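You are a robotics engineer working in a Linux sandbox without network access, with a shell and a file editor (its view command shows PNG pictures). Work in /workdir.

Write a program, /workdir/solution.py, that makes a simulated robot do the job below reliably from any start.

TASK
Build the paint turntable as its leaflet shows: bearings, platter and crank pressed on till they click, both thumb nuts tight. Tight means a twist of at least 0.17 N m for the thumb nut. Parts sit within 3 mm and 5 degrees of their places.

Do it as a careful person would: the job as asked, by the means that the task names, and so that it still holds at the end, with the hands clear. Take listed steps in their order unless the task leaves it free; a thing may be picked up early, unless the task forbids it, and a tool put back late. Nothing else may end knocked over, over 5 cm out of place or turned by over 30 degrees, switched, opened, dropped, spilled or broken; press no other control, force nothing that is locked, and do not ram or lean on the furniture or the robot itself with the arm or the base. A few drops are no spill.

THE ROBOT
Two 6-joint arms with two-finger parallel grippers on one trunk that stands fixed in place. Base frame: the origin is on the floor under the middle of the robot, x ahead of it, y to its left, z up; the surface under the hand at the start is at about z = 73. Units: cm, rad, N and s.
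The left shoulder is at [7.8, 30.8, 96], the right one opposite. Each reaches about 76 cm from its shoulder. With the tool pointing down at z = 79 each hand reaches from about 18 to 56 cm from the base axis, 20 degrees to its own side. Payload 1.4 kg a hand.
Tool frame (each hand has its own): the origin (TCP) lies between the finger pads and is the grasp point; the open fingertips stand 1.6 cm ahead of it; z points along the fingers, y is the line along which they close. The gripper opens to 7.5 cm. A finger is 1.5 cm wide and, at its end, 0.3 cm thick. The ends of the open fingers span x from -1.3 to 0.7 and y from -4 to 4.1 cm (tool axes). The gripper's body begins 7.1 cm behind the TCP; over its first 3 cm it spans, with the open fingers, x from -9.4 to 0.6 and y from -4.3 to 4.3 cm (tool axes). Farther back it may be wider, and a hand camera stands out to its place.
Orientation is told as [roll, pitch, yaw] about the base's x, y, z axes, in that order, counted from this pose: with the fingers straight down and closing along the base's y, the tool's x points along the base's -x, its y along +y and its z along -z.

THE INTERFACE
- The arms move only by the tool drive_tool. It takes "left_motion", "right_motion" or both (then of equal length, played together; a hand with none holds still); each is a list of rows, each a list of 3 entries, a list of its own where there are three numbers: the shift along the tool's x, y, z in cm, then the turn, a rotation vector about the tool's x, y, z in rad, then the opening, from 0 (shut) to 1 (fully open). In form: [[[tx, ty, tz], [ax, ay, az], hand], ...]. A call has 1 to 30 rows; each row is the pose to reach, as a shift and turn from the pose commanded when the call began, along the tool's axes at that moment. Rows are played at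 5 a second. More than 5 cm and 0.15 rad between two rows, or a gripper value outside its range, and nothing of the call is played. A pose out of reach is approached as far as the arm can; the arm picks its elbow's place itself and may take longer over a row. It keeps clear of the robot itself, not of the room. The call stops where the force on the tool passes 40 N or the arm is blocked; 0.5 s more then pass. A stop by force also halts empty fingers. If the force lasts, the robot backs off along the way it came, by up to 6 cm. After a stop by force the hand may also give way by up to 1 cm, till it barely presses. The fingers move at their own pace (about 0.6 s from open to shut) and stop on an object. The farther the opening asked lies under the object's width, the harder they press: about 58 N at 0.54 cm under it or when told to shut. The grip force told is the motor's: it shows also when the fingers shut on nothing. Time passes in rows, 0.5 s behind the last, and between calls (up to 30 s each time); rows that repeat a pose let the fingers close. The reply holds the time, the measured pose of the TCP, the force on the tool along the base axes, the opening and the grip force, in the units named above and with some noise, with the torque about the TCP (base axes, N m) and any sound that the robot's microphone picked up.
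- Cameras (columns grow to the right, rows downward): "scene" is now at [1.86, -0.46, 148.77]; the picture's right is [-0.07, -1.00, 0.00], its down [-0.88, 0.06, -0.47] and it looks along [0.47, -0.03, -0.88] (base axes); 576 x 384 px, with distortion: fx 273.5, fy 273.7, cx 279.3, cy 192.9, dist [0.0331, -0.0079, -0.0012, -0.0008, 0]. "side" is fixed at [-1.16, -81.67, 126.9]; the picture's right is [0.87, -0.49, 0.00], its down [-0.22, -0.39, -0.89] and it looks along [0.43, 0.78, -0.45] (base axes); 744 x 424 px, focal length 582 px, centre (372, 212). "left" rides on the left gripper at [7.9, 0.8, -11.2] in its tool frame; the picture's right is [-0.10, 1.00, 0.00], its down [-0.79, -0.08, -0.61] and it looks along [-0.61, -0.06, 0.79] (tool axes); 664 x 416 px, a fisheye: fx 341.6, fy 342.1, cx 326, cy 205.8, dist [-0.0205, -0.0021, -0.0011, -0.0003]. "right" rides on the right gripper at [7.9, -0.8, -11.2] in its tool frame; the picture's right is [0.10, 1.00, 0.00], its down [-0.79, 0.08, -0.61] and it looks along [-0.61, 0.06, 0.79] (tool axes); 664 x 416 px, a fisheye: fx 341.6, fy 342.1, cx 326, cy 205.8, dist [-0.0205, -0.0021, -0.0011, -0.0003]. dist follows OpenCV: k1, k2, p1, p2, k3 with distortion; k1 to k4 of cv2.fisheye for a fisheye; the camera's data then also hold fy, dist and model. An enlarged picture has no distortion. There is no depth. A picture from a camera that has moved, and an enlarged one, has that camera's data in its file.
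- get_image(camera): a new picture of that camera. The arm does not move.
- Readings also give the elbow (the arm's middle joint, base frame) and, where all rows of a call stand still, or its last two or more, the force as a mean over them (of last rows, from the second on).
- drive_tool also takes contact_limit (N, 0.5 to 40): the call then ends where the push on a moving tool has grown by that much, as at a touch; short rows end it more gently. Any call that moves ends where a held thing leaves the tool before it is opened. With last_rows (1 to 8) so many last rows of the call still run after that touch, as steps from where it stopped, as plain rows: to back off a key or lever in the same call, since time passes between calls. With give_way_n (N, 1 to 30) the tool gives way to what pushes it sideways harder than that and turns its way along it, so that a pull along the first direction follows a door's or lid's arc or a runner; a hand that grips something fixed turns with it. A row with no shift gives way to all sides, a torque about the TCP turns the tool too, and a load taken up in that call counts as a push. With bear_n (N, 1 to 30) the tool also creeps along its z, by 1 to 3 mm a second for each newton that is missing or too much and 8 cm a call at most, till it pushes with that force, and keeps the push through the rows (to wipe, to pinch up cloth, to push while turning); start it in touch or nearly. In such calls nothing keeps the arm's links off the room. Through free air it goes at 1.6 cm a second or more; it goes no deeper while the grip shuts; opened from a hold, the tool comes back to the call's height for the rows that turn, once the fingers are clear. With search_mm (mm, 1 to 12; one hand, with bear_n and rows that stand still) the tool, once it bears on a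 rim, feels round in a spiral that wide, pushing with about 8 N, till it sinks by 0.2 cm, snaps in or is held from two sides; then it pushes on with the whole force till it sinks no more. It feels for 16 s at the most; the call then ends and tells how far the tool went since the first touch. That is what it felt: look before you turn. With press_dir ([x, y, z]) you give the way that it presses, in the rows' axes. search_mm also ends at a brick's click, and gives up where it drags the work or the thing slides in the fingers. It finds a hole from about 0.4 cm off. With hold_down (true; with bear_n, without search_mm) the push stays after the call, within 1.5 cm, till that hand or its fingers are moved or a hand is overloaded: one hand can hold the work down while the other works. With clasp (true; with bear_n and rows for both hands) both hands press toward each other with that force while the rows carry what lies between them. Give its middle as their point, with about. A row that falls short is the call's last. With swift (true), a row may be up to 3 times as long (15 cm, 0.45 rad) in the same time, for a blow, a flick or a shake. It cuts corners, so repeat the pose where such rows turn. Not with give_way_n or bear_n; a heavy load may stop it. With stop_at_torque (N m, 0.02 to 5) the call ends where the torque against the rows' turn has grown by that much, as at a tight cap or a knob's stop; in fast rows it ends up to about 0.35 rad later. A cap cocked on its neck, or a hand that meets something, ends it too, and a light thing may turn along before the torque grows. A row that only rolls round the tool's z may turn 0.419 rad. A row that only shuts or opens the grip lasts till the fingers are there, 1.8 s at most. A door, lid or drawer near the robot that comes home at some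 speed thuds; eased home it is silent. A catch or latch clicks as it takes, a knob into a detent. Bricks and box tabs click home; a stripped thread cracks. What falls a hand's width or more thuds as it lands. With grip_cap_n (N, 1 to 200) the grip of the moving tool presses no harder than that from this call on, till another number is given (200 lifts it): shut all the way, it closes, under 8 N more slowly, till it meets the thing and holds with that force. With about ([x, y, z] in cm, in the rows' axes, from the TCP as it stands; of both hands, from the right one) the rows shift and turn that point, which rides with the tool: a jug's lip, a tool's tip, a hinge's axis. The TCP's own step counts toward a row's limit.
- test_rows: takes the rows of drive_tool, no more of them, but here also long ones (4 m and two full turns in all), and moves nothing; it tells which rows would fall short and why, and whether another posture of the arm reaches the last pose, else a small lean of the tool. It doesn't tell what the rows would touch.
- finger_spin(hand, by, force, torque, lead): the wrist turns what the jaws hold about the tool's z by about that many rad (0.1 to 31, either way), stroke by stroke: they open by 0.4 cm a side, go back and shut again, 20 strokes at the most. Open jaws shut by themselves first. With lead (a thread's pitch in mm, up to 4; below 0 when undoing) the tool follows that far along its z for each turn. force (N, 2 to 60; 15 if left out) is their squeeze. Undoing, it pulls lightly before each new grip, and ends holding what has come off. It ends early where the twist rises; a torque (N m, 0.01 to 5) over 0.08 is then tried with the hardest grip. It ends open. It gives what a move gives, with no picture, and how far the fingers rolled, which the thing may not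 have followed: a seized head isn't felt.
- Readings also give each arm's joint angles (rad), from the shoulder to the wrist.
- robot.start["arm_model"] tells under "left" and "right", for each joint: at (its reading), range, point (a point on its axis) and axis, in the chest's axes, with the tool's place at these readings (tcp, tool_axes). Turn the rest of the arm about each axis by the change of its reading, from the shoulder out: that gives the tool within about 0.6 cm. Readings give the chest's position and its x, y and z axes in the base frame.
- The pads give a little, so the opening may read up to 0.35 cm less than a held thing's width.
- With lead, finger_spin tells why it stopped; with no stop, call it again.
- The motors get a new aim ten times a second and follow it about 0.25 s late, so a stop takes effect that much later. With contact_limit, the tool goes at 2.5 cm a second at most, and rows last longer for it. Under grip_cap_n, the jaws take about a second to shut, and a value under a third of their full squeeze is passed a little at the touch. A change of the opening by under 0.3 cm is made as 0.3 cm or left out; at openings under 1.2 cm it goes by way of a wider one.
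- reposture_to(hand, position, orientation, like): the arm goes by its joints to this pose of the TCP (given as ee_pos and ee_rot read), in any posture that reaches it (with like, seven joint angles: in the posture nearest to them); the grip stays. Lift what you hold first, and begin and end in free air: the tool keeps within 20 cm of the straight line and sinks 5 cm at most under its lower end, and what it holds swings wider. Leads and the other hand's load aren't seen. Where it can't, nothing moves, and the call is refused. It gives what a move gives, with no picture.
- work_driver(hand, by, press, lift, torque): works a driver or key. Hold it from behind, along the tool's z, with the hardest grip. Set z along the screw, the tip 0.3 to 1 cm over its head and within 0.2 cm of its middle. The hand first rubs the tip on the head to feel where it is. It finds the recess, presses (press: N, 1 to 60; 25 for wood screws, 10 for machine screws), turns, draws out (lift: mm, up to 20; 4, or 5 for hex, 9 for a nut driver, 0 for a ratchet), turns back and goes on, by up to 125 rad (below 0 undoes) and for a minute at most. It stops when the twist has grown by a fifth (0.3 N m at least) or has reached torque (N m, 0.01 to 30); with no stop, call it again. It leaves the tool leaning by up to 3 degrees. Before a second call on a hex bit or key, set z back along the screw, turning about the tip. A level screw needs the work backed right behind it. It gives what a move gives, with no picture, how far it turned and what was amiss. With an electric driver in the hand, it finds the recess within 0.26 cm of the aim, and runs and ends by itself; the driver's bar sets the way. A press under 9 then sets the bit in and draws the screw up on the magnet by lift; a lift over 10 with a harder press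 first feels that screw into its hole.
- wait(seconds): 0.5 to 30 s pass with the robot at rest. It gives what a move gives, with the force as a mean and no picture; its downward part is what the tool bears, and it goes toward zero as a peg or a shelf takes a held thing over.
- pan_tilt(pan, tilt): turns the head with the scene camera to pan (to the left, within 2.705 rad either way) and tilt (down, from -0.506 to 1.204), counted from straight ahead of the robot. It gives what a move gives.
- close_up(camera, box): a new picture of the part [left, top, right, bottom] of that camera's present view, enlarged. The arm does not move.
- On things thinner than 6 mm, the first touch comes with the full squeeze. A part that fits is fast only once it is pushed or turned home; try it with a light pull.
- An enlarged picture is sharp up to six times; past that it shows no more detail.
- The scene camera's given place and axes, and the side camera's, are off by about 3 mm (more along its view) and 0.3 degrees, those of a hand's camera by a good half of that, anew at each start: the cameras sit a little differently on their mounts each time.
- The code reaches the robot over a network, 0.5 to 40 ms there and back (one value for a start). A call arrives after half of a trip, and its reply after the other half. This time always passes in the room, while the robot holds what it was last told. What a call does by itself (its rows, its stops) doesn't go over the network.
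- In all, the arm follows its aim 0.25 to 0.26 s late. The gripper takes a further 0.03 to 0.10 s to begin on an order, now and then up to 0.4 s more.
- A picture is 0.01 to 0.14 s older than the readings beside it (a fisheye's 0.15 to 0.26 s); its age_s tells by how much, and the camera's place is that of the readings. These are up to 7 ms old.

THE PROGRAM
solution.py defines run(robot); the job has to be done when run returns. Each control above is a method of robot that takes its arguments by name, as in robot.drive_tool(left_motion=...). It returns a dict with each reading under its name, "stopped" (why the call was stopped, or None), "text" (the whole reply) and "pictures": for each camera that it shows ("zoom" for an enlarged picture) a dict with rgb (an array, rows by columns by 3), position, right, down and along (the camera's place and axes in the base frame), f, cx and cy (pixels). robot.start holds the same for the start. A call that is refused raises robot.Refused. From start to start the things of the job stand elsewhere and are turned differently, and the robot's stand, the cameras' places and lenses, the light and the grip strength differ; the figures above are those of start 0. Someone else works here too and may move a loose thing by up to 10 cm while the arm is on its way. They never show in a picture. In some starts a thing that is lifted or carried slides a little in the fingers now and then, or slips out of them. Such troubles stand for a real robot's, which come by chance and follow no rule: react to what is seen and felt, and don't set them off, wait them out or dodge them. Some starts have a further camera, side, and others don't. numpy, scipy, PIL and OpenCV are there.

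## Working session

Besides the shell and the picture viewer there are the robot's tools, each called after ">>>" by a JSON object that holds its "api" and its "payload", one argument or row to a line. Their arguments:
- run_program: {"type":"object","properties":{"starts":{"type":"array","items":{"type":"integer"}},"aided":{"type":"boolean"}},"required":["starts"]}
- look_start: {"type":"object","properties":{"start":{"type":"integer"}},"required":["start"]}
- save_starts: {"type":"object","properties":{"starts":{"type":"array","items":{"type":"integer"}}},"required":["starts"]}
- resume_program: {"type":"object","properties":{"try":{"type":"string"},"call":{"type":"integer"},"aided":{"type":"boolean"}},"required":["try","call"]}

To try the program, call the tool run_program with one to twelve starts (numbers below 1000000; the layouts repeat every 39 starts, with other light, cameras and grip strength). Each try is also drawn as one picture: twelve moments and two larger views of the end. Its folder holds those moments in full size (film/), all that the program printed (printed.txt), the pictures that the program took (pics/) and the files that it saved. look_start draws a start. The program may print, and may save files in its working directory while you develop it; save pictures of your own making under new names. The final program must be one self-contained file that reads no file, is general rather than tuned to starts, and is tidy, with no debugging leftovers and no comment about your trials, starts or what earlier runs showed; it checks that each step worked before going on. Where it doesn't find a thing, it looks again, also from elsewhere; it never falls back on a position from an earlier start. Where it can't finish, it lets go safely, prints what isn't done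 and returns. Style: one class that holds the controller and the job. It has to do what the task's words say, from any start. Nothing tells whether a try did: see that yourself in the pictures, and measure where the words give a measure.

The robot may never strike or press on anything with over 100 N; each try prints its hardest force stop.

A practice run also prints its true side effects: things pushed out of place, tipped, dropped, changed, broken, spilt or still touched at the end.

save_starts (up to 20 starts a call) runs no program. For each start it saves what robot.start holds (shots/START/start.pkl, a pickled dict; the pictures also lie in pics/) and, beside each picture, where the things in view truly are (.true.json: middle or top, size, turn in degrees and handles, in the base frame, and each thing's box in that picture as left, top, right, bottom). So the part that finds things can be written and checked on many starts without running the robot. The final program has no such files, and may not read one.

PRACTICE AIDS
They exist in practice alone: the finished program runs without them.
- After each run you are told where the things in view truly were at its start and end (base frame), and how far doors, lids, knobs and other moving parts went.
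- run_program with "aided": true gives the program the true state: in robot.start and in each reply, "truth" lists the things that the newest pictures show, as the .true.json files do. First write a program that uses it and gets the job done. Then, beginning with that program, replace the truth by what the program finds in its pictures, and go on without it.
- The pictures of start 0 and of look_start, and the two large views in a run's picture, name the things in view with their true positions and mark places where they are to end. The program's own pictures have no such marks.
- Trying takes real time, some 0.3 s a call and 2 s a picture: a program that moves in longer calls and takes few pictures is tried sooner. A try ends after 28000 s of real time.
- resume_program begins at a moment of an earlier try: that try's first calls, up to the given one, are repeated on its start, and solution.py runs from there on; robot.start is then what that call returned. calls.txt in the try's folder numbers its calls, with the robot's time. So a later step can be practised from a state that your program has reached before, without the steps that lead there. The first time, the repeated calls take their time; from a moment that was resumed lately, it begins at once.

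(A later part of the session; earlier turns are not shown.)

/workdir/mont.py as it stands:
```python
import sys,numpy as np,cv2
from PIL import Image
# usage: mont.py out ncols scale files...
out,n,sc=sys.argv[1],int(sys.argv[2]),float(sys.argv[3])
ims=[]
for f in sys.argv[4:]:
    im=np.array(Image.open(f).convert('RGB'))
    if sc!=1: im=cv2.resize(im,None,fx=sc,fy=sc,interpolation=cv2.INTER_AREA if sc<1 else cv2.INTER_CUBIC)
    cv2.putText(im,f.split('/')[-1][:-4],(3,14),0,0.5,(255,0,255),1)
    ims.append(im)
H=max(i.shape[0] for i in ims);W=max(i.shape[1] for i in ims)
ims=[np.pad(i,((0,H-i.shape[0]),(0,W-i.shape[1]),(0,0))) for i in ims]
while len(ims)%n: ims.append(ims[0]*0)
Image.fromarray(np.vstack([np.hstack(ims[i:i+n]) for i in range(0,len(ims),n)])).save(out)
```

```bash
cd /workdir && cat dev/wrap.py dev/x5.py lg.sh dev/load.py dev/bench.py; df -h /workdir | tail -1; du -sh runs
```

```text
# ======================= dev wrapper =======================
import pickle, os, sys, time, traceback, functools
np.set_printoptions(precision=2, suppress=True, linewidth=200)
_LOG = open('log.txt', 'w'); _S = SimpleNamespace(calls=0, clock=0, depth=0, b=None, pic=0, view=None, truth=None)
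def log(*a): print(f'[{_S.calls:4d} {_S.clock:6.1f}] ' + ' ' * _S.depth + ' '.join(str(x) for x in a), file=_LOG, flush=True)
class _Robot:
    def __init__(s, r): s.r = r; s.start = r.start; s.Refused = r.Refused
    def __getattr__(s, n):
        f = getattr(s.r, n)
        def g(**k):
            _S.calls += 1; rep = f(**k); _S.clock = rep.get('clock', _S.clock)
            if rep.get('truth'): _S.truth = rep['truth']
            if n != 'close_up':
                extra = [l for l in rep['text'].split('\n') if l.strip() and not l.startswith(('left_', 'right_', 'clock', 'chest', 'head', 'stops so far', 'right joints allow', 'left joints allow'))]
                if rep.get('stopped') or extra or n not in ('drive_tool', 'wait'): log('  >', n, rep.get('stopped'), ' / '.join(extra)[:400])
            return rep
        return g
def _gam(im): return (255 * (np.clip(im, 0, 255) / 255) ** .8).astype(np.uint8)
_fit = fit
def fit(view, guesses, patches, reach, spread, blockers=()):
    m = _fit(view, guesses, patches, reach, spread, blockers)
    if hasattr(view, 'n'):
        d = twist(inv(guesses[0]) @ m.place)
        log(f'fit pic{view.n} score {m.score:.2f} n {m.count} d(mm) {d[:3]*10} (deg) {d[3:]/DEG} at {m.place[:3,3]} lean {lean(m.place)/DEG:.1f}')
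        mask = np.zeros(view.image.shape[:2], np.uint8)
        for pl, pc in blockers: paint(view, pl, pc, mask)
        for p in pixels(view, outline(view, m.place, patches, mask)[0]):
            cv2.circle(view.drawn, tuple(np.round(p * 16).astype(int)), 10, (255, 0, 255), -1, cv2.LINE_AA, 4)
        cv2.imwrite(f'v{view.n:03d}.jpg', view.drawn[..., ::-1])
        view.fits.append(dict(guesses=guesses, reach=reach, spread=spread, blockers=blockers, patches=patches, place=m.place, score=m.score))
        pickle.dump(dict(jpg=view.jpg, camera=view.camera, f=view.f, centre=view.centre, fits=view.fits), open(f'v{view.n:03d}.pkl', 'wb'))
    return m
_look = Builder.look
def _look2(self, arm, point, radius):
    raw = {}; cu = self.robot.close_up
    class R:
        def close_up(s, **k): r = cu(**k); raw['p'] = r['pictures']['zoom']; return r
        def wait(s, **k): return keep.wait(**k)
    keep = self.robot; self.robot = R()
    try: v = _look(self, arm, point, radius)
    finally: self.robot = keep
    v.n = _S.calls; v.drawn = _gam(v.image); v.fits = []; v.jpg = cv2.imencode('.jpg', raw['p']['rgb'], [1, 97])[1]
    cv2.imwrite(f'v{v.n:03d}.jpg', v.drawn[..., ::-1])
    return v
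Builder.look = _look2
def _short(x):
    if isinstance(x, SimpleNamespace) and hasattr(x, 'width') and hasattr(x, 'cost'): return '%s %s c%.1f w%.1f o%.1f tilt%.0f at %s lean %.0f' % (x.arm.name, x.part.kind.name, x.cost, x.width, x.opening, np.arccos(-x.tool[2, 2]) / DEG, x.part.place[:3, 3], lean(x.part.place) / DEG)
    if isinstance(x, SimpleNamespace) and hasattr(x, 'holds'): return '%s c%.1f n%d tilt%.0f' % (x.arm.name, x.cost, len(x.holds), np.arccos(-x.holds[0][2, 2]) / DEG)
    if isinstance(x, SimpleNamespace): return getattr(x, 'name', None) or getattr(getattr(x, 'kind', None), 'name', None) or 'ns'
    if callable(x): return 'f'
    if isinstance(x, np.ndarray): return str(x[:3, 3]) if x.shape == (4, 4) else str(x) if x.size < 8 else 'arr'
    if isinstance(x, (list, tuple)): return '[' + ','.join(_short(y) for y in x[:3]) + ']'
    return f'{x:.2f}' if isinstance(x, float) else str(x)[:30]
def _trace(name):
    f = getattr(Builder, name)
    def g(self, *a, **k):
        head = name + '(' + ', '.join(_short(x) for x in a if name not in ('observe', 'sink', 'push', 'push_home') or not isinstance(x, np.ndarray)) + ')'; leaf = name in LEAF; c0 = _S.calls
        if not leaf: log(head)
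        _S.depth += 1
        try: r = f(self, *a, **k)
        except Exception as e:
            log('!!', name, type(e).__name__, e) if not getattr(e, 'told', 0) else None; e.told = 1; raise
        finally: _S.depth -= 1
        tail = ''
        if a and hasattr(a[0], 'read'):
            arm = a[0]; t = self.tool_of(arm)
            tail = (f"tcp {t[:3,3]} " if name in ('glide', 'travel', 'wiggle', 'anchor', 'lower') else '') + f"w {arm.width} F {self.reply[arm.name+'_wrist_force']}"
            if name == 'close_in': tail += f' d(mm) {(apply(t,PAD)-a[1])*10}'
            if name == 'twist_on': tail += f' tip {apply(t, [0, 0, 1.6]) - a[1]}'
            if name == 'glide': e = twist(inv(a[1]) @ t); tail += f' err(mm) {(t-a[1])[:3,3]*10} deg {e[3:]/DEG}'
            if name == 'nudge': tail += f' pulses {_S.calls-c0} d(mm) {(apply(t,a[1])-a[2])*10} brk {arm.breakaway[3:]/DEG}'
            if name == 'travel': tail += f' q {arm.read/DEG} miss {(arm.read-a[1])/DEG}'
            if name == 'calibrate': tail = f'offset {arm.offset/DEG} mount {arm.mount[:3,3]} origin {arm.origin} base {self.base.place[:3,3]} {heading(self.base.place)/DEG:.1f} fr {arm.friction/DEG} sag {arm.sag/DEG}'
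            if arm.held and self.base and name in ('lower', 'line_up', 'observe', 'sink', 'push'):
                base = r[0] if name in ('line_up', 'observe') else getattr(_S, 'base', self.base.place); _S.base = base
                l = inv(base) @ t @ arm.grip; tail += f' part {l[:3,3]} lean {lean(l)/DEG:.1f} hd {heading(l)/DEG:.1f}'
        if name == 'inspect': tail = f'seat {a[1].part.seat[2,3]:.2f} base {r[:3,3]} {heading(r)/DEG:.1f} w {a[0].width}'; r0, r = r, None
        if name in ('survey', 'collect'): tail = 'missing ' + ','.join(k.name for k in self.missing()) + (f' base {self.base.place[:3,3]} {heading(self.base.place)/DEG:.1f}' if name == 'survey' else '')
        if name == 'carry_out': checkpoint(self)
        if leaf or name in TAIL: log(head if leaf else '=' + name, '' if r is None or name in ('observe', 'line_up') else '-> ' + _short(r), tail)
        return r0 if name == 'inspect' else r
    setattr(Builder, name, g)
LEAF = {'glide', 'nudge', 'travel', 'lower', 'push', 'sink', 'observe', 'plan_strokes', 'twist_on', 'wiggle', 'inspect', 'plan_put_down', 'anchor'}
TAIL = {'calibrate', 'survey', 'collect', 'close_in'}
QUIET = set('take_readings tool_of speeds_of play paced follow path_through obstacles heights pushing look assembly set_base check_hold look_at_work see_grip see_base see_part rise scene_view loose fitted relax settle parked park hover own_fingers missing view_from_above nearly_seated seating_costs grip_costs plan put_down_poses stroke persist build prepare see_seat'.split())
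_print = print
def print(*a, **k):
    if 'file' not in k: log('PRINT', *a); a = (f'[{_S.calls}]',) + a
    _print(*a, **k)
for _n in list(vars(Builder)):
    if not _n.startswith('_') and _n not in QUIET and callable(getattr(Builder, _n)): _trace(_n)
_KINDS = {k.name: k for k in KIT}
class _P(pickle.Pickler):
    def persistent_id(s, o): return o.name if any(o is k for k in KIT) else None
class _U(pickle.Unpickler):
    def persistent_load(s, n): return _KINDS[n]
def checkpoint(b):
    d = {k: v for k, v in vars(b).items() if k != 'robot'}
    d['lenses'] = {n: dict(p, rgb=np.zeros(p['rgb'].shape[:2] + (0,), np.uint8)) for n, p in d['lenses'].items()}
    _P(open(f'ck{_S.calls:04d}.pkl', 'wb')).dump(d); log('CHECKPOINT', _S.calls)
def restore(robot, path):
    b = Builder.__new__(Builder); vars(b).update(_U(open(path, 'rb')).load()); b.robot = _Robot(robot); _S.calls = int(path[-8:-4]); return b
def truth(b, name, arm=None):
    r = b.robot.get_image(camera=(arm or b.arms[0]).name)
    for t in r.get('truth') or []:
        if name in t['name']: log('TRUTH', {k: v for k, v in t.items() if k not in ('box', 'size')})
def where(b, arm, base, tag=''):
    t = b.tool_of(arm); l = inv(base) @ t
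    log(tag, 'tip', apply(l, [0, 0, 1.6]), 'lean', round(180 - lean(l) / DEG, 1), 'F', b.reply[arm.name + '_wrist_force'], 'T', b.reply[arm.name + '_wrist_torque'], 'w', arm.width, 'aim-read', (arm.aim - arm.read) / DEG)
def side(b, point, r=4.0, cam='side'):
    p = b.lenses[cam]; c = apply(inv(camera_of(p)), point); u = np.array([p['cx'], p['cy']]) + p['f'] * c[:2] / c[2]; h = r * p['f'] / c[2]
    z = b.robot.close_up(camera=cam, box=[int(u[0] - 1.5 * h), int(u[1] - h), int(u[0] + 1.5 * h), int(u[1] + h)])['pictures']['zoom']
    cv2.imwrite(f's{_S.calls:03d}.jpg', _gam(z['rgb'])[..., ::-1])
def check(b, arm, base, step):
    v = b.look_at_work(arm); keep = arm.grip.copy(), b.base.place.copy()
    b.see_grip(arm, v, 0.2); base = b.see_base(arm, v, base, 0.4, [0.1, 0.1, 0.1, 0.005, 0.005, 0.005])
    l = inv(base) @ b.tool_of(arm) @ arm.grip; d = l[:3, 3] - [step.seat[0, 3], 0, 0]; ray = (inv(base) @ v.camera)[:3, 3] - l[:3, 3]; ray /= norm(ray)
    log('CHECK', step.kind.name, 'off(mm)', d * 10, 'lean', round(lean(l) / DEG, 1), 'hd', round(heading(l) / DEG, 1), 'ray', ray, 'F', b.reply[arm.name + '_wrist_force'])
    return base
def tour(b, arm, targets, radius=9, dist=19, poses=((0, 0), (-0.9, 0.2), (0.9, 0.2), (0, 0.5), (-1.6, 0), (1.6, 0))):
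    """views for measuring: pickles (jpg, camera, f, centre, tool, width)"""
    out = []; ob = b.obstacles(); ray = np.array([-np.sin(0.3), 0, np.cos(0.3)])
    for c in targets:
        br = np.arctan2(*(c - arm.points[0])[1::-1])
        for sw, tilt in poses:
            for d in (dist, dist + 3, dist + 6, dist + 10):
                t = tool_pose(c, br + sw, tilt) @ pose(-arm.mount[:3, 3] - d * ray); q, room = solve_joints(arm, t, offset=arm.offset); di, h = gaps(ob, t[None], hand_points(7.5))
                if room[0] > .08 and di.min() > 1.5 and h.min() > 4 and platform_gaps(arm, q, hand_points(7.5))[0] > 0.2:
                    b.travel(arm, q[0], 7.5); v = b.look(arm, c, radius)
                    out.append(dict(jpg=v.jpg, camera=v.camera, f=v.f, centre=v.centre, tool=b.tool_of(arm), width=arm.width, target=c)); break
    pickle.dump(dict(views=out, base=b.base.place, parts=[(p.kind.name, p.place, p.seat) for p in b.parts]), open('tour.pkl', 'wb'))
def run(robot):
    t0 = time.time()
    try: Builder(_Robot(robot)).build()
    except Exception: log(traceback.format_exc()); raise
    finally: log('real', round(time.time() - t0), 'cpu', round(time.process_time()), 'rss', __import__('resource').getrusage(0).ru_maxrss // 1000)
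#!/bin/sh
# lg.sh [run dir or ''] [extra exclude pattern] [from call] [to call]
R=${1:-$(ls -d /workdir/runs/* | tail -1)}
grep -v "glide(\|travel(\|nudge(\|fit pic.*score 0\.[4-9]\|let_go\|get_image\|line_up(r\|line_up(l\|${2:-zzzz}" $R/log.txt | awk -v a=${3:-0} -v b=${4:-99999} '{n=substr($0,2,4)+0; if(n>=a&&n<=b) print}' | sed 's/  */ /g; s/\[ /[/g' | cut -c1-170
import glob,pickle,time,sys,os
for _f in sorted(glob.glob('/workdir/src/*.py')): exec(compile(open(_f).read(),_f,'exec')) if os.path.basename(_f)<'50' else None
exec(compile(''.join(open(_f).read() for _f in sorted(glob.glob('/workdir/src/[5-9]*.py'))),'cls','exec'))
sys.path.insert(0,'/workdir')
from summ2 import things_of
np.set_printoptions(precision=2,suppress=True,linewidth=170)
def dec(p):
    p=dict(p); p['rgb']=cv2.imdecode(p['png'],1); return p
def rec_of(s): return pickle.load(open(sorted(glob.glob(f'/workdir/runs/01[5-9]_start{s}/rec.pkl'))[-1],'rb'))
def gam(im): return (255*(np.clip(im,0,255)/255)**.8).astype(np.uint8)
def dots(im,u,col=(255,0,255),r=10):
    for p in u:
        if np.abs(p).max()<5000: cv2.circle(im,tuple(np.round(p*16).astype(int)),r,col,-1,cv2.LINE_AA,4)
    return im
def crop(view,place,patches,size=360,hidden=None,text='',grow=1.3):
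    u=pixels(view,outline(view,place,patches)[0])
    if len(u)==0: u=np.array([[0,0],view.image.shape[1::-1]])
    c=(u.min(0)+u.max(0))/2; s=(u.max(0)-u.min(0)).max()*grow+10; sc=size/s
    M=np.array([[sc,0,size/2-c[0]*sc],[0,sc,size/2-c[1]*sc]])
    im=cv2.warpAffine(gam(view.image),M,(size,size),flags=cv2.INTER_CUBIC)
    u=pixels(view,outline(view,place,patches,hidden)[0]); dots(im,u*sc+M[:,2],r=8)
    for i,t in enumerate(text.split('\n')): cv2.putText(im,t,(3,13+14*i),0,.42,(0,0,0),3);cv2.putText(im,t,(3,13+14*i),0,.42,(255,255,0),1)
    return im
def sheet(ims,n,out='/workdir/pics/m.png'):
    ims=list(ims); H=max(i.shape[0] for i in ims);W=max(i.shape[1] for i in ims)
    ims=[np.pad(i,((0,H-i.shape[0]),(0,W-i.shape[1]),(0,0))) for i in ims]
    while len(ims)%n: ims.append(ims[0]*0)
    cv2.imwrite(out,np.vstack([np.hstack(ims[i:i+n]) for i in range(0,len(ims),n)])[...,::-1])
import json
def scenes(run):
    out=[]
    for f in sorted(glob.glob(f'/workdir/runs/{run}/pics/*zoom.json'),key=lambda f:int(os.path.basename(f).split('_')[0])):
        j=json.load(open(f))
        if j['position'][2]>140: out.append(f)
    return [out[i:i+6] for i in range(0,len(out),6)]
def pic(f): return dict(json.load(open(f)),rgb=cv2.imread(f[:-4]+'png')[...,::-1])
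def scene(run,k): return mosaic([pic(f) for f in scenes(run)[k]])
def around(v,p,r=6,size=360):
    u=pixels(v,apply(inv(v.camera),p)); s=size/2/(r*v.f/norm(v.camera[:3,3]-p))
    return cv2.warpAffine(gam(v.image),np.array([[s,0,size/2-u[0]*s],[0,s,size/2-u[1]*s]]),(size,size),flags=cv2.INTER_CUBIC)
class _U(pickle.Unpickler):
    def persistent_load(s,n): return {k.name:k for k in KIT}[n]
def builder(path):
    b=Builder.__new__(Builder); vars(b).update(_U(open('/workdir/runs/'+path+'.pkl','rb')).load())
    for a in b.arms: a.stops=getattr(a,'stops',a.limits)
    b.tried=getattr(b,'tried',[]); b.absent=[]
    return b
exec(open('/workdir/dev/load.py').read())
KINDS={k.name:k for k in KIT}
def kind_of(f):
    p=f['patches'][0].pieces[0]
    for k in KIT:
        q=k.patches[0].pieces
        if k is not BASE and len(q)==len(f['patches'][0].pieces) and q[0].shape==p.shape and np.allclose(q[0],p,atol=.03): return k
    n=sum(len(x.pieces) for x in f['patches'])
    if p.shape==DISC[0].shape and abs(p[:,2].max()-2.1)<.01: return PLATTER
    return None
def load(path):
    d=pickle.load(open(path,'rb'))
    v=make_view(dict(rgb=cv2.imdecode(d['jpg'],1),f=d['f'],cx=d['centre'][0],cy=d['centre'][1]),d['camera'])
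    return v,d['fits']
def cases(pattern,kinds=None,every=1):
    n=0
    for path in sorted(glob.glob('/workdir/runs/'+pattern+'/v*.pkl')):
        d=pickle.load(open(path,'rb'))
        for i,f in enumerate(d['fits']):
            k=kind_of(f); name=k.name if k else 'base' if len(f['patches'])>1 else 'fingers'
            if kinds and name not in kinds: continue
            n+=1
            if n%every: continue
            yield path[14:-4].replace('_start','.').replace('/v',':'),load(path)[0],f,k,name
def refit(v,f,k): return fit(v,f['guesses'],k.patches if k else f['patches'],f['reach'],f['spread'],f['blockers'])
/dev/vda        252G   11G   71G  13% /
8.3G	runs
```

```bash
cd /workdir && grep -n "Setback" runs/040_start*/printed.txt; cat dev/stat.py; ls runs | tail -30
```

```text
runs/040_start15/printed.txt:1:[475] Setback: the thumb nut is not where it was.
runs/040_start17/printed.txt:1:[111] Setback: the bearing does not sit at its place.
runs/040_start17/printed.txt:2:[284] Setback: the bearing is not where it was.
runs/040_start23/printed.txt:1:[417] Setback: the green gear is not where it was.
runs/040_start23/printed.txt:2:[571] Setback: the sleeve does not sit at its place.
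runs/040_start23/printed.txt:3:[594] Setback: the sleeve is out of reach.
runs/040_start23/printed.txt:4:[604] Setback: the sleeve is not where it was.
runs/040_start23/printed.txt:5:[616] Setback: the sleeve is out of reach.
runs/040_start23/printed.txt:6:[623] Setback: the sleeve is out of reach.
runs/040_start23/printed.txt:7:[630] Setback: the sleeve is out of reach.
runs/040_start23/printed.txt:8:[637] Setback: the sleeve is out of reach.
runs/040_start23/printed.txt:9:[652] Setback: the sleeve is not where it was.
runs/040_start23/printed.txt:10:[664] Setback: the sleeve is out of reach.
runs/040_start23/printed.txt:11:[671] Setback: the sleeve is out of reach.
runs/040_start24/printed.txt:1:[335] Setback: the fingers miss the green gear.
import re,sys,numpy as np
for r in sys.argv[1:]:
    L=open(r+'/log.txt').read().split('\n'); out=[]; cur=None
    for l in L:
        m=re.match(r'\[\s*(\d+)\s+([\d.]+)\]\s*(.*)',l)
        if not m: continue
        c,t,x=int(m[1]),float(m[2]),m[3]
        if x.startswith('carry_out('): cur=dict(n=x[10:12],c=c,obs=0,wig=0,ent=0,mins=9,st=0,low=0,push=''); out.append(cur)
        if not cur: continue
        cur['e']=c
        cur['obs']+=x.startswith('observe'); cur['wig']+=x.startswith('wiggle'); cur['ent']+=x.startswith('line_up'); cur['st']+=x.startswith('put_down')
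        if x.startswith('push('): cur['push']=re.search(r', (\d+)\)',x)[1]
        if x.startswith('pick('): cur['n']=cur['n'][:2]+x[5].upper()+re.search(r'tilt(\d+)',x)[1]
        if x.startswith('PRINT Set'): cur['n']+='!'
    print(r[5:],' '.join(f"{o['n']}@{o['c']}"+(f"o{o['obs']}" if o['obs']>5 else '')+('e%d'%o['ent'] if o['ent']>1 else '')+('w%d'%o['wig'] if o['wig'] else '')+('S'*o['st'])+('p'+o['push'] if o['push'] else '') for o in out), L[-2][L[-2].find('real'):] if 'real' in L[-2] else '')
038_start1
038_start21
038_start26
038_start3
038_start35
038_start37
038_start5
039_start0
039_start10
039_start11
039_start14
039_start16
039_start3
039_start34
039_start37
039_start6
039_start8
039_start9
040_start13
040_start15
040_start17
040_start18
040_start19
040_start20
040_start22
040_start23
040_start24
040_start53
040_start55
040_start76
```

```bash
cd /workdir && ./lg.sh runs/040_start17 zzz 85 125; echo; ./lg.sh runs/040_start17 "observe\|lower\|  > " 186 300
```

```text
[94 117.0] observe(right, False) w 2.48 F [-2.0, -0.9, -0.8] part [-4.3 -0.22 0.2 ] lean 0.4 hd -179.8
[101 122.9] observe(right, False) w 2.48 F [0.3, -0.1, -0.3] part [-4.17 -0.12 0.24] lean 0.4 hd -179.8
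[105 126.0] observe(right, False) w 2.48 F [-2.0, 1.9, -0.2] part [-4.17 -0.25 0.23] lean 0.2 hd -179.8
[106 127.8] lower(right, 0.43, 1) tcp [38.54 -22.46 75.87] w 2.48 F [-5.4, -0.3, 4.1] part [-4.16 -0.07 -0.07] lean 0.6 hd -179.8
[106 127.8] leave(right, bearing)
[111 132.3] fit pic111 score 0.18 n 325 d(mm) [-0.2 0.07 -0.12] (deg) [-1.21 -0.8 0.01] at [38.54 -22.55 73.88] lean 1.7
[111 132.3] !! inspect Setback the bearing does not sit at its place
[111 132.3] PRINT Setback: the bearing does not sit at its place.
[111 132.3] free_hands()
[115 137.9] > reposture_to None 
[115 137.9] anchor(right) tcp [38.47 -22.54 83.6 ] w 4.45 F [-0.4, -0.4, -0.2]
[115 137.9] survey([-0.12,1.12])
[117 142.8] > pan_tilt None 
[123 142.8] collect(ns, arr)
[123 142.8] =collect missing 
[123 142.8] =survey missing base [38.86 -18.31 74.6 ] 85.5
[123 142.8] carry_out(bearing)
[123 142.8] second_opinion(bearing)

[187 222.2] close_in(right, [21.48 9.01 74.13], 0.50)
[187 222.2] =close_in w 4.35 F [0.0, -0.4, 3.3] d(mm) [-0.61 -0.79 -0.18]
[191 226.3] place(right, bearing)
[191 226.3] carry_to(right, bearing)
[263 296.6] leave(right, bearing)
[268 301.3] inspect(right, bearing) seat -0.50 base [38.72 -18.06 74.41] 85.7 w 3.47
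[268 301.3] press(bearing)
[268 301.3] reach_over(bearing, 0.90)
[271 304.4] inspect(right, bearing) seat -0.50 base [38.87 -17.96 74.33] 85.7 w 1.56
[276 310.9] push_home(right, [14,21,27])
[277 312.4] push(right, 14) w 1.56 F [1.8, 0.0, 4.4]
[280 315.9] CHECKPOINT 280
[280 315.9] carry_out(bearing)
[280 315.9] fetch(bearing)
[280 315.9] pick(left bearing c4.0 w2.6 o4.4 tilt24 at [49.76 10.41 73. ] lean 0)
[284 325.9] fit pic284 score 0.01 n 485 d(mm) [24.72 4.28 2.08] (deg) [0. -0.04 0.17] at [52.23 10.84 73.2 ] lean 0.2
[284 325.9] fit pic284 score 0.01 n 498 d(mm) [20.02 6.61 9.53] (deg) [-1.49 -1.2 0.14] at [51.76 11.07 73.95] lean 1.9
[284 325.9] fit pic284 score 0.05 n 190 d(mm) [-1.28 4.94 -2.92] (deg) [1.32 -1.16 -0.46] at [48.96 11.55 74.79] lean 90.3
[284 325.9] !! pick Setback the bearing is not where it was
[284 325.9] PRINT Setback: the bearing is not where it was.
[284 325.9] free_hands()
[289 332.4] anchor(left) tcp [49.37 10.43 83.69] w 5.41 F [0.8, 0.0, -0.4]
[289 332.4] survey([-0.12,1.12])
[297 338.2] collect(ns, arr)
[297 338.2] =collect missing 
[297 338.2] =survey missing base [38.87 -17.96 74.6 ] 85.7
[297 338.2] carry_out(bearing)
[297 338.2] fetch(bearing)
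[297 338.2] pick(left bearing c4.1 w2.6 o4.4 tilt24 at [48.83 4.1 73. ] lean 0)
```

```bash
cd /workdir && grep -v "travel(" runs/040_start24/log.txt | awk '{n=substr($0,2,4)+0; if(n>=320&&n<=362) print}' | sed 's/  */ /g' | cut -c1-200
```

```text
[ 320 364.9] glide(right, [ 47.44 -14.83 84.06], 10.00) tcp [ 47.28 -14.91 84.26] w 2.05 F [-2.1, -0.1, -3.5] err(mm) [-1.67 -0.77 2.03] deg [-0.07 0. 0.06]
[ 320 364.9] CHECKPOINT 320
[ 320 364.9] carry_out(green gear)
[ 320 364.9] fetch(green gear)
[ 320 364.9] pick(right green gear c4.4 w1.2 o4.5 tilt31 at [ 64.43 -30.21 73.01] lean 1)
[ 323 369.2] fit pic323 score 0.52 n 234 d(mm) [ 3.47 -2.5 0.57] (deg) [-0.18 -0.46 1.21] at [ 64.8 -30.44 73.06] lean 0.6
[ 324 370.5] glide(right, [ 64.31 -30.42 82.71]) tcp [ 64.27 -30.33 82.73] w 4.45 F [-13.8, 0.3, -0.4] err(mm) [-0.39 0.84 0.15] deg [-0.23 0.17 -0.1 ]
[ 325 372.4] glide(right, [ 64.31 -30.42 78.85], 5) tcp [ 64.33 -30.37 78.77] w 4.45 F [3.0, 0.5, 2.7] err(mm) [ 0.16 0.46 -0.78] deg [-0.2 0.25 -0.19]
[ 328 374.5] fit pic328 score 0.49 n 219 d(mm) [0.28 2.47 0.54] (deg) [-0.12 -1.54 0.07] at [ 64.8 -30.19 73.11] lean 1.1
[ 329 376.8] glide(right, [ 64.2 -30.17 77.29], 5) tcp [ 64.18 -30.11 76.88] w 4.45 F [11.5, -0.7, -3.3] err(mm) [-0.24 0.64 -4.03] deg [-0.07 0.36 -0.09]
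[ 329 376.8] close_in(right, [ 64.75 -30.18 76.27], 0.20)
[ 330 378.0] nudge(right, [0.1 0. 1.15], [ 64.75 -30.18 76.27]) w 4.45 F [4.6, -1.2, 0.0] pulses 1 d(mm) [-2.21 -0.18 -6.15] brk [1.79 1.05 0.9 ]
[ 331 379.7] lower(right, -0.61) tcp [ 63.98 -30.2 76.8 ] w 4.45 F [-1.9, -0.6, -2.5]
[ 331 379.7] nudge(right, [0.1 0. 1.15], [ 64.75 -30.18 76.27]) w 4.45 F [-1.9, -0.6, -2.5] pulses 0 d(mm) [-2.3 -0.28 -4.95] brk [1.79 1.05 0.9 ]
[ 332 380.6] lower(right, -0.50) tcp [ 64. -30.22 76.83] w 4.45 F [4.2, -0.2, -2.8]
[ 332 380.6] nudge(right, [0.1 0. 1.15], [ 64.75 -30.18 76.27]) w 4.45 F [4.2, -0.2, -2.8] pulses 0 d(mm) [-2.09 -0.48 -4.65] brk [1.79 1.05 0.9 ]
[ 333 381.6] lower(right, -0.47) tcp [ 64.02 -30.21 76.85] w 4.45 F [2.6, -0.1, -3.7]
[ 333 381.6] =close_in w 4.45 F [2.6, -0.1, -3.7] d(mm) [-1.99 -0.38 -4.46]
[ 335 384.3] !! pick Setback the fingers miss the green gear
[ 335 384.3] PRINT Setback: the fingers miss the green gear.
[ 335 384.3] free_hands()
[ 337 388.1] glide(right, [ 64. -30.18 82.24], 5) tcp [ 63.78 -30.21 81.83] w 5.42 F [-2.7, -0.8, -3.2] err(mm) [-2.16 -0.3 -4.11] deg [ 0. 0.29 -0. ]
[ 339 389.9] > reposture_to None 
[ 339 389.9] anchor(right) tcp [ 63.72 -30.22 81.73] w 5.42 F [-0.2, 0.3, -0.3]
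[ 339 389.9] survey([-0.12,1.12])
[ 341 395.6] > pan_tilt None 
[ 347 395.6] collect(ns, arr)
[ 347 395.6] =collect missing 
[ 347 395.6] =survey missing base [ 47.55 -14.06 74.6 ] -90.0
[ 347 395.6] carry_out(green gear)
[ 347 395.6] fetch(green gear)
[ 347 395.6] pick(right green gear c8.8 w1.2 o4.5 tilt40 at [ 64.53 -30.44 73. ] lean 1)
[ 351 407.1] fit pic351 score 0.51 n 222 d(mm) [ 2.95 -0.63 1.33] (deg) [ 0.39 -0.67 0.58] at [ 64.83 -30.48 73.14] lean 0.1
[ 352 408.2] glide(right, [ 64.35 -30.01 82.72]) tcp [ 64.32 -30.02 82.87] w 4.42 F [-14.0, -1.1, 0.2] err(mm) [-0.31 -0.11 1.46] deg [-0.07 -0.03 -0.21]
[ 353 410.1] glide(right, [ 64.35 -30.01 78.86], 5) tcp [ 64.32 -29.93 78.9 ] w 4.42 F [1.4, -0.1, 2.9] err(mm) [-0.34 0.86 0.45] deg [-0.2 0.04 0.1 ]
[ 355 411.1] fit pic355 score 0.50 n 216 d(mm) [-0.97 -0.37 -0.4 ] (deg) [-0.91 -0.24 -0.3 ] at [ 64.73 -30.52 73.1 ] lean 0.9
[ 356 412.6] glide(right, [ 64.24 -29.99 77.21], 5) tcp [ 64.17 -29.91 77.1 ] w 4.42 F [0.0, 0.4, 2.4] err(mm) [-0.65 0.84 -1.13] deg [-0.13 0.21 -0.26]
[ 356 412.6] close_in(right, [ 64.71 -30.48 76.27], 0.20)
[ 356 412.6] =close_in w 4.42 F [0.0, 0.4, 2.4] d(mm) [-0.66 0.87 -1.15]
[ 358 415.7] glide(right, [ 64.21 -30.01 82.7 ], 10.00) tcp [ 64.11 -30.01 82.39] w 1.03 F [-0.5, 0.0, -3.6] err(mm) [-1.03 0.01 -3.1 ] deg [ 0.06 0.12 -0.13]
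[ 360 416.7] fit pic360 score 0.60 n 139 d(mm) [-0.25 0.3 1.02] (deg) [-1.39 -1.07 0.92] at [ 64.52 -30.53 78.37] lean 2.5
[ 360 416.7] place(right, green gear)
[ 360 416.7] enter(right, green gear)
[ 360 416.7] carry_to(right, green gear)
[ 361 419.2] come_beside(right, green gear)
```

```bash
cd /workdir; diff -rq src dev/src_040; grep -v "travel(" runs/040_start17/log.txt | awk '{n=substr($0,2,4)+0; if(n>=78&&n<=111) print}' | sed 's/  */ /g' | cut -c1-190
```

```text
[ 78 100.0] glide(right, [24.51 1.13 80.4 ], 10.00) tcp [24.64 1.02 80.35] w 2.48 F [-0.3, -0.4, -3.4] err(mm) [ 1.36 -1.17 -0.51] deg [-0.07 0.28 0.11]
[ 80 101.0] fit pic80 score 0.72 n 344 d(mm) [ 0.01 -0.71 0.71] (deg) [ 0.32 -0.65 -0.4 ] at [24.61 1.07 78.7 ] lean 1.3
[ 80 101.0] place(right, bearing)
[ 80 101.0] carry_to(right, bearing)
[ 81 105.0] line_up(right, bearing)
[ 83 106.0] fit pic83 score 0.69 n 233 d(mm) [ 0.03 -0.09 -0.08] (deg) [-0.57 0.09 -0.1 ] at [ 38.89 -22.41 76.8 ] lean 0.4
[ 83 106.0] fit pic83 score 0.62 n 496 d(mm) [-2.76 3.08 -3.92] (deg) [ 0.21 0.01 -0.14] at [ 38.89 -18.28 74.21] lean 0.2
[ 83 106.0] observe(right, True) w 2.48 F [-0.5, 0.1, 2.3] part [-4.11 -0.31 2.59] lean 0.1 hd -179.8
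[ 84 107.9] glide(right, [ 38.71 -22.5 76.18], 4) tcp [ 38.76 -22.39 76. ] w 2.48 F [0.1, -0.9, 2.2] err(mm) [ 0.52 1.06 -1.81] deg [-0.02 0.03 -0.12]
[ 92 116.0] nudge(right, [-0.05 -0.01 1.69], [ 38.56 -22.53 74.14], None, 9) w 2.48 F [-2.7, -0.1, 0.2] pulses 8 d(mm) [1.75 0.01 3.4 ] brk [0.97 1.42 0.9 ]
[ 94 117.0] fit pic94 score 0.68 n 232 d(mm) [ 0.03 -0.07 0.1 ] (deg) [ 0.06 -0.01 0.03] at [ 38.73 -22.53 74.49] lean 0.6
[ 94 117.0] fit pic94 score 0.65 n 492 d(mm) [0.52 0.68 0.79] (deg) [ 0.06 -0.03 0.14] at [ 38.83 -18.22 74.29] lean 0.3
[ 94 117.0] observe(right, False) w 2.48 F [-2.0, -0.9, -0.8] part [-4.3 -0.22 0.2 ] lean 0.4 hd -179.8
[ 99 121.9] nudge(right, [-0.05 -0.01 1.68], [ 38.51 -22.48 74.22], None, 9) w 2.48 F [1.2, 1.9, -0.2] pulses 5 d(mm) [1.81 0.56 2.96] brk [0.77 1.35 0.9 ]
[ 101 122.9] fit pic101 score 0.71 n 232 d(mm) [-0. -0.06 0.08] (deg) [-0.06 0.03 0.04] at [ 38.68 -22.43 74.52] lean 0.6
[ 101 122.9] fit pic101 score 0.66 n 502 d(mm) [-0.29 -0.43 -0.06] (deg) [-0.05 -0.03 0.03] at [ 38.87 -18.26 74.28] lean 0.2
[ 101 122.9] observe(right, False) w 2.48 F [0.3, -0.1, -0.3] part [-4.17 -0.12 0.24] lean 0.4 hd -179.8
[ 103 125.0] nudge(right, [-0.04 -0.01 1.67], [ 38.55 -22.51 74.21], None, 9) w 2.48 F [-1.6, 0.8, 0.7] pulses 2 d(mm) [2.15 0.55 2.95] brk [0.89 1.21 0.9 ]
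[ 105 126.0] fit pic105 score 0.68 n 234 d(mm) [-0.02 -0. 0.04] (deg) [0. 0.03 0.02] at [ 38.74 -22.48 74.51] lean 0.6
[ 105 126.0] fit pic105 score 0.64 n 506 d(mm) [-0.46 0.51 -0.04] (deg) [ 0.13 0.06 -0.1 ] at [ 38.81 -18.3 74.28] lean 0.3
[ 105 126.0] observe(right, False) w 2.48 F [-2.0, 1.9, -0.2] part [-4.17 -0.25 0.23] lean 0.2 hd -179.8
[ 106 127.8] lower(right, 0.43, 1) tcp [ 38.54 -22.46 75.87] w 2.48 F [-5.4, -0.3, 4.1] part [-4.16 -0.07 -0.07] lean 0.6 hd -179.8
[ 106 127.8] leave(right, bearing)
[ 106 127.8] let_go(right)
[ 109 131.2] glide(right, [ 38.52 -22.49 78.51], 10.00) tcp [ 38.58 -22.51 78.65] w 3.47 F [-1.5, 0.1, -2.8] err(mm) [ 0.57 -0.23 1.42] deg [ 0.06 -0.11 -0. ]
[ 111 132.3] fit pic111 score 0.64 n 445 d(mm) [-0.1 -0.49 -2.14] (deg) [ 0.26 0.06 -0.04] at [ 38.86 -18.31 74.39] lean 0.3
[ 111 132.3] fit pic111 score 0.18 n 325 d(mm) [-0.2 0.07 -0.12] (deg) [-1.21 -0.8 0.01] at [ 38.54 -22.55 73.88] lean 1.7
[ 111 132.3] !! inspect Setback the bearing does not sit at its place
[ 111 132.3] PRINT Setback: the bearing does not sit at its place.
[ 111 132.3] free_hands()
```

```bash
cd /workdir && grep -v "travel(\|fit pic" runs/040_start17/log.txt | awk '{n=substr($0,2,4)+0; if(n>=191&&n<=264) print}' | sed 's/  */ /g' | cut -c1-190
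```

```text
[ 191 226.3] place(right, bearing)
[ 191 226.3] carry_to(right, bearing)
[ 192 229.7] line_up(right, bearing)
[ 194 230.7] observe(right, True) w 2.45 F [-7.4, -1.2, 1.4] part [ 0.35 -0.48 2.61] lean 0.6 hd -50.4
[ 195 232.6] glide(right, [ 39.31 -17.83 76.53], 4) tcp [ 39.18 -17.78 76.58] w 2.45 F [-0.1, -0.2, 2.5] err(mm) [-1.28 0.51 0.59] deg [-0.03 -0.28 -0.02]
[ 203 240.4] nudge(right, [-0.19 0.01 2.03], [ 38.73 -17.84 74.17], None, 9) w 2.45 F [1.6, 0.1, 0.1] pulses 8 d(mm) [3.47 0.99 3.49] brk [1.19 1.16 0.9 ]
[ 205 241.4] observe(right, False) w 2.45 F [1.7, -0.3, 0.7] part [ 0.31 -0.37 0.22] lean 0.7 hd -50.5
[ 213 249.2] nudge(right, [-0.19 0.01 2.06], [ 38.69 -17.63 74.21], None, 9) w 2.45 F [4.7, 1.5, 1.0] pulses 8 d(mm) [-0.97 -0.6 -1.04] brk [1.2 1.06 0.9 ]
[ 215 250.2] observe(right, False) w 2.45 F [4.2, 0.7, 1.4] part [ 0.34 0.09 -0.18] lean 0.7 hd -50.5
[ 216 252.0] glide(right, [ 39.26 -17.62 76.61], 4) tcp [ 38.93 -17.72 76.34] w 2.45 F [-2.6, -0.5, -2.1] err(mm) [-3.37 -0.99 -2.65] deg [0.26 0.31 0.14]
[ 220 256.0] nudge(right, [-0.19 0.01 2.06], [ 38.67 -17.64 74.22], None, 9) w 2.45 F [4.9, 1.1, -0.7] pulses 4 d(mm) [-0.57 -0.13 -0.47] brk [1.09 1.03 0.9 ]
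[ 222 257.0] observe(right, False) w 2.45 F [4.7, 1.7, 0.3] part [ 0.36 0.12 -0.16] lean 0.7 hd -50.5
[ 223 258.8] glide(right, [ 39.3 -17.61 76.66], 4) tcp [ 39.12 -17.71 76.49] w 2.45 F [1.6, 0.0, -2.2] err(mm) [-1.73 -0.98 -1.64] deg [ 0.28 0.4 -0. ]
[ 231 266.6] nudge(right, [-0.18 0.01 2.06], [ 38.71 -17.64 74.27], None, 9) w 2.45 F [-0.1, 0.0, 0.8] pulses 8 d(mm) [-0.24 -0.2 0.32] brk [1.3 1.03 0.9 ]
[ 233 267.6] observe(right, False) w 2.45 F [-3.5, -0.5, -0.1] part [ 0.4 -0.03 0. ] lean 0.6 hd -50.5
[ 234 268.9] glide(right, [ 39.23 -17.62 76.61], 4) tcp [ 39.13 -17.74 76.42] w 2.45 F [3.5, 0.5, -1.9] err(mm) [-1.03 -1.23 -1.95] deg [0.33 0.35 0.26]
[ 236 271.0] nudge(right, [-0.18 0.01 2.07], [ 38.66 -17.64 74.22], None, 9) w 2.45 F [-0.1, 0.1, 0.7] pulses 2 d(mm) [0.57 0.39 0.83] brk [1.29 1.11 0.9 ]
[ 238 272.1] observe(right, False) w 2.45 F [0.8, 0.3, -0.1] part [ 0.46 -0.02 0.02] lean 0.7 hd -50.7
[ 239 273.4] glide(right, [ 39.26 -17.64 76.61], 4) tcp [ 39.12 -17.67 76.45] w 2.45 F [6.0, 1.8, -2.2] err(mm) [-1.42 -0.3 -1.61] deg [0.29 0.32 0.13]
[ 247 281.2] nudge(right, [-0.18 0.01 2.06], [ 38.69 -17.67 74.22], None, 9) w 2.45 F [1.3, 0.3, 0.0] pulses 8 d(mm) [1.64 0.97 0.13] brk [1.23 1.27 0.9 ]
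[ 249 282.2] observe(right, False) w 2.45 F [1.9, 0.9, 0.2] part [ 0.49 -0.13 -0.07] lean 0.4 hd -50.9
[ 250 283.4] glide(right, [ 39.28 -17.64 76.63], 4) tcp [ 38.96 -17.74 76.24] w 2.45 F [7.2, 2.6, -1.9] err(mm) [-3.19 -1.05 -3.83] deg [0.28 0.58 0.1 ]
[ 257 290.2] nudge(right, [-0.18 0.01 2.07], [ 38.7 -17.66 74.23], None, 9) w 2.45 F [-1.2, -0.9, 0.2] pulses 7 d(mm) [-0.89 0.01 -1.46] brk [1.35 1. 0.9 ]
[ 259 291.3] observe(right, False) w 2.45 F [-2.3, -1.1, -0.5] part [ 0.34 0.02 -0.22] lean 0.5 hd -50.9
[ 260 293.0] glide(right, [ 39.23 -17.6 76.64], 4) tcp [ 39.17 -17.71 76.49] w 2.45 F [-0.2, 0.7, -3.4] err(mm) [-0.61 -1.13 -1.53] deg [0.31 0.24 0.07]
[ 262 295.1] nudge(right, [-0.19 0.01 2.08], [ 38.66 -17.63 74.23], None, 9) w 2.45 F [-2.1, -0.4, -0.7] pulses 2 d(mm) [0.74 0.12 1.24] brk [1.36 1.17 0.9 ]
[ 263 296.6] lower(right, 0.26, 1) tcp [ 39.09 -17.62 76.28] w 2.45 F [0.0, -0.9, 2.8] part [ 0.45 -0.07 -0.07] lean 0.6 hd -51.0
[ 263 296.6] leave(right, bearing)
[ 263 296.6] let_go(right)
```

```bash
cd /workdir && python mont.py pics/m.png 3 0.7 runs/040_start17/v105.jpg runs/040_start17/v111.jpg $(ls runs/040_start17/v12*.jpg | head -1) && ./lg.sh runs/040_start17 "observe\|lower\|  > " 123 186
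```

```text
[123 142.8] collect(ns, arr)
[123 142.8] =collect missing 
[123 142.8] =survey missing base [38.86 -18.31 74.6 ] 85.5
[123 142.8] carry_out(bearing)
[123 142.8] second_opinion(bearing)
[126 152.7] fit pic126 score 0.20 n 333 d(mm) [-0.18 0.15 0.42] (deg) [-2.1 -1.05 -0.02] at [38.75 -22.42 73.89] lean 2.5
[126 152.7] survey()
[134 157.8] collect(ns, arr)
[134 157.8] =collect missing 
[134 157.8] =survey missing base [39.05 -18.19 74.6 ] 85.7
[134 157.8] fetch(bearing)
[134 157.8] pick(right bearing c2.0 w2.6 o4.4 tilt8 at [31.73 -25.46 73. ] lean 0)
[141 172.1] close_in(right, [31.21 -25.63 73.53], 0.50)
[141 172.1] =close_in w 4.39 F [1.5, -0.4, 3.4] d(mm) [-0.02 -0.01 -0.59]
[145 176.2] place(right, bearing)
[145 176.2] carry_to(right, bearing)
[163 193.1] leave(right, bearing)
[168 197.6] inspect(right, bearing) seat -0.50 base [39.01 -18.29 74.43] 85.6 w 3.47
[168 197.6] press(bearing)
[168 197.6] reach_over(bearing, 0.90)
[171 200.4] inspect(right, bearing) seat -0.50 base [38.86 -18.27 74.27] 85.5 w 1.56
[174 204.9] push_home(right, [14,21,27])
[175 206.5] push(right, 14) w 1.56 F [-1.8, 0.3, 5.4]
[176 208.4] push(right, 21) w 1.56 F [0.0, 1.0, 2.6]
[179 211.9] CHECKPOINT 179
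[179 211.9] carry_out(bearing)
[179 211.9] fetch(bearing)
[179 211.9] pick(right bearing c3.0 w2.6 o4.4 tilt16 at [21.9 8.1 73. ] lean 0)
```

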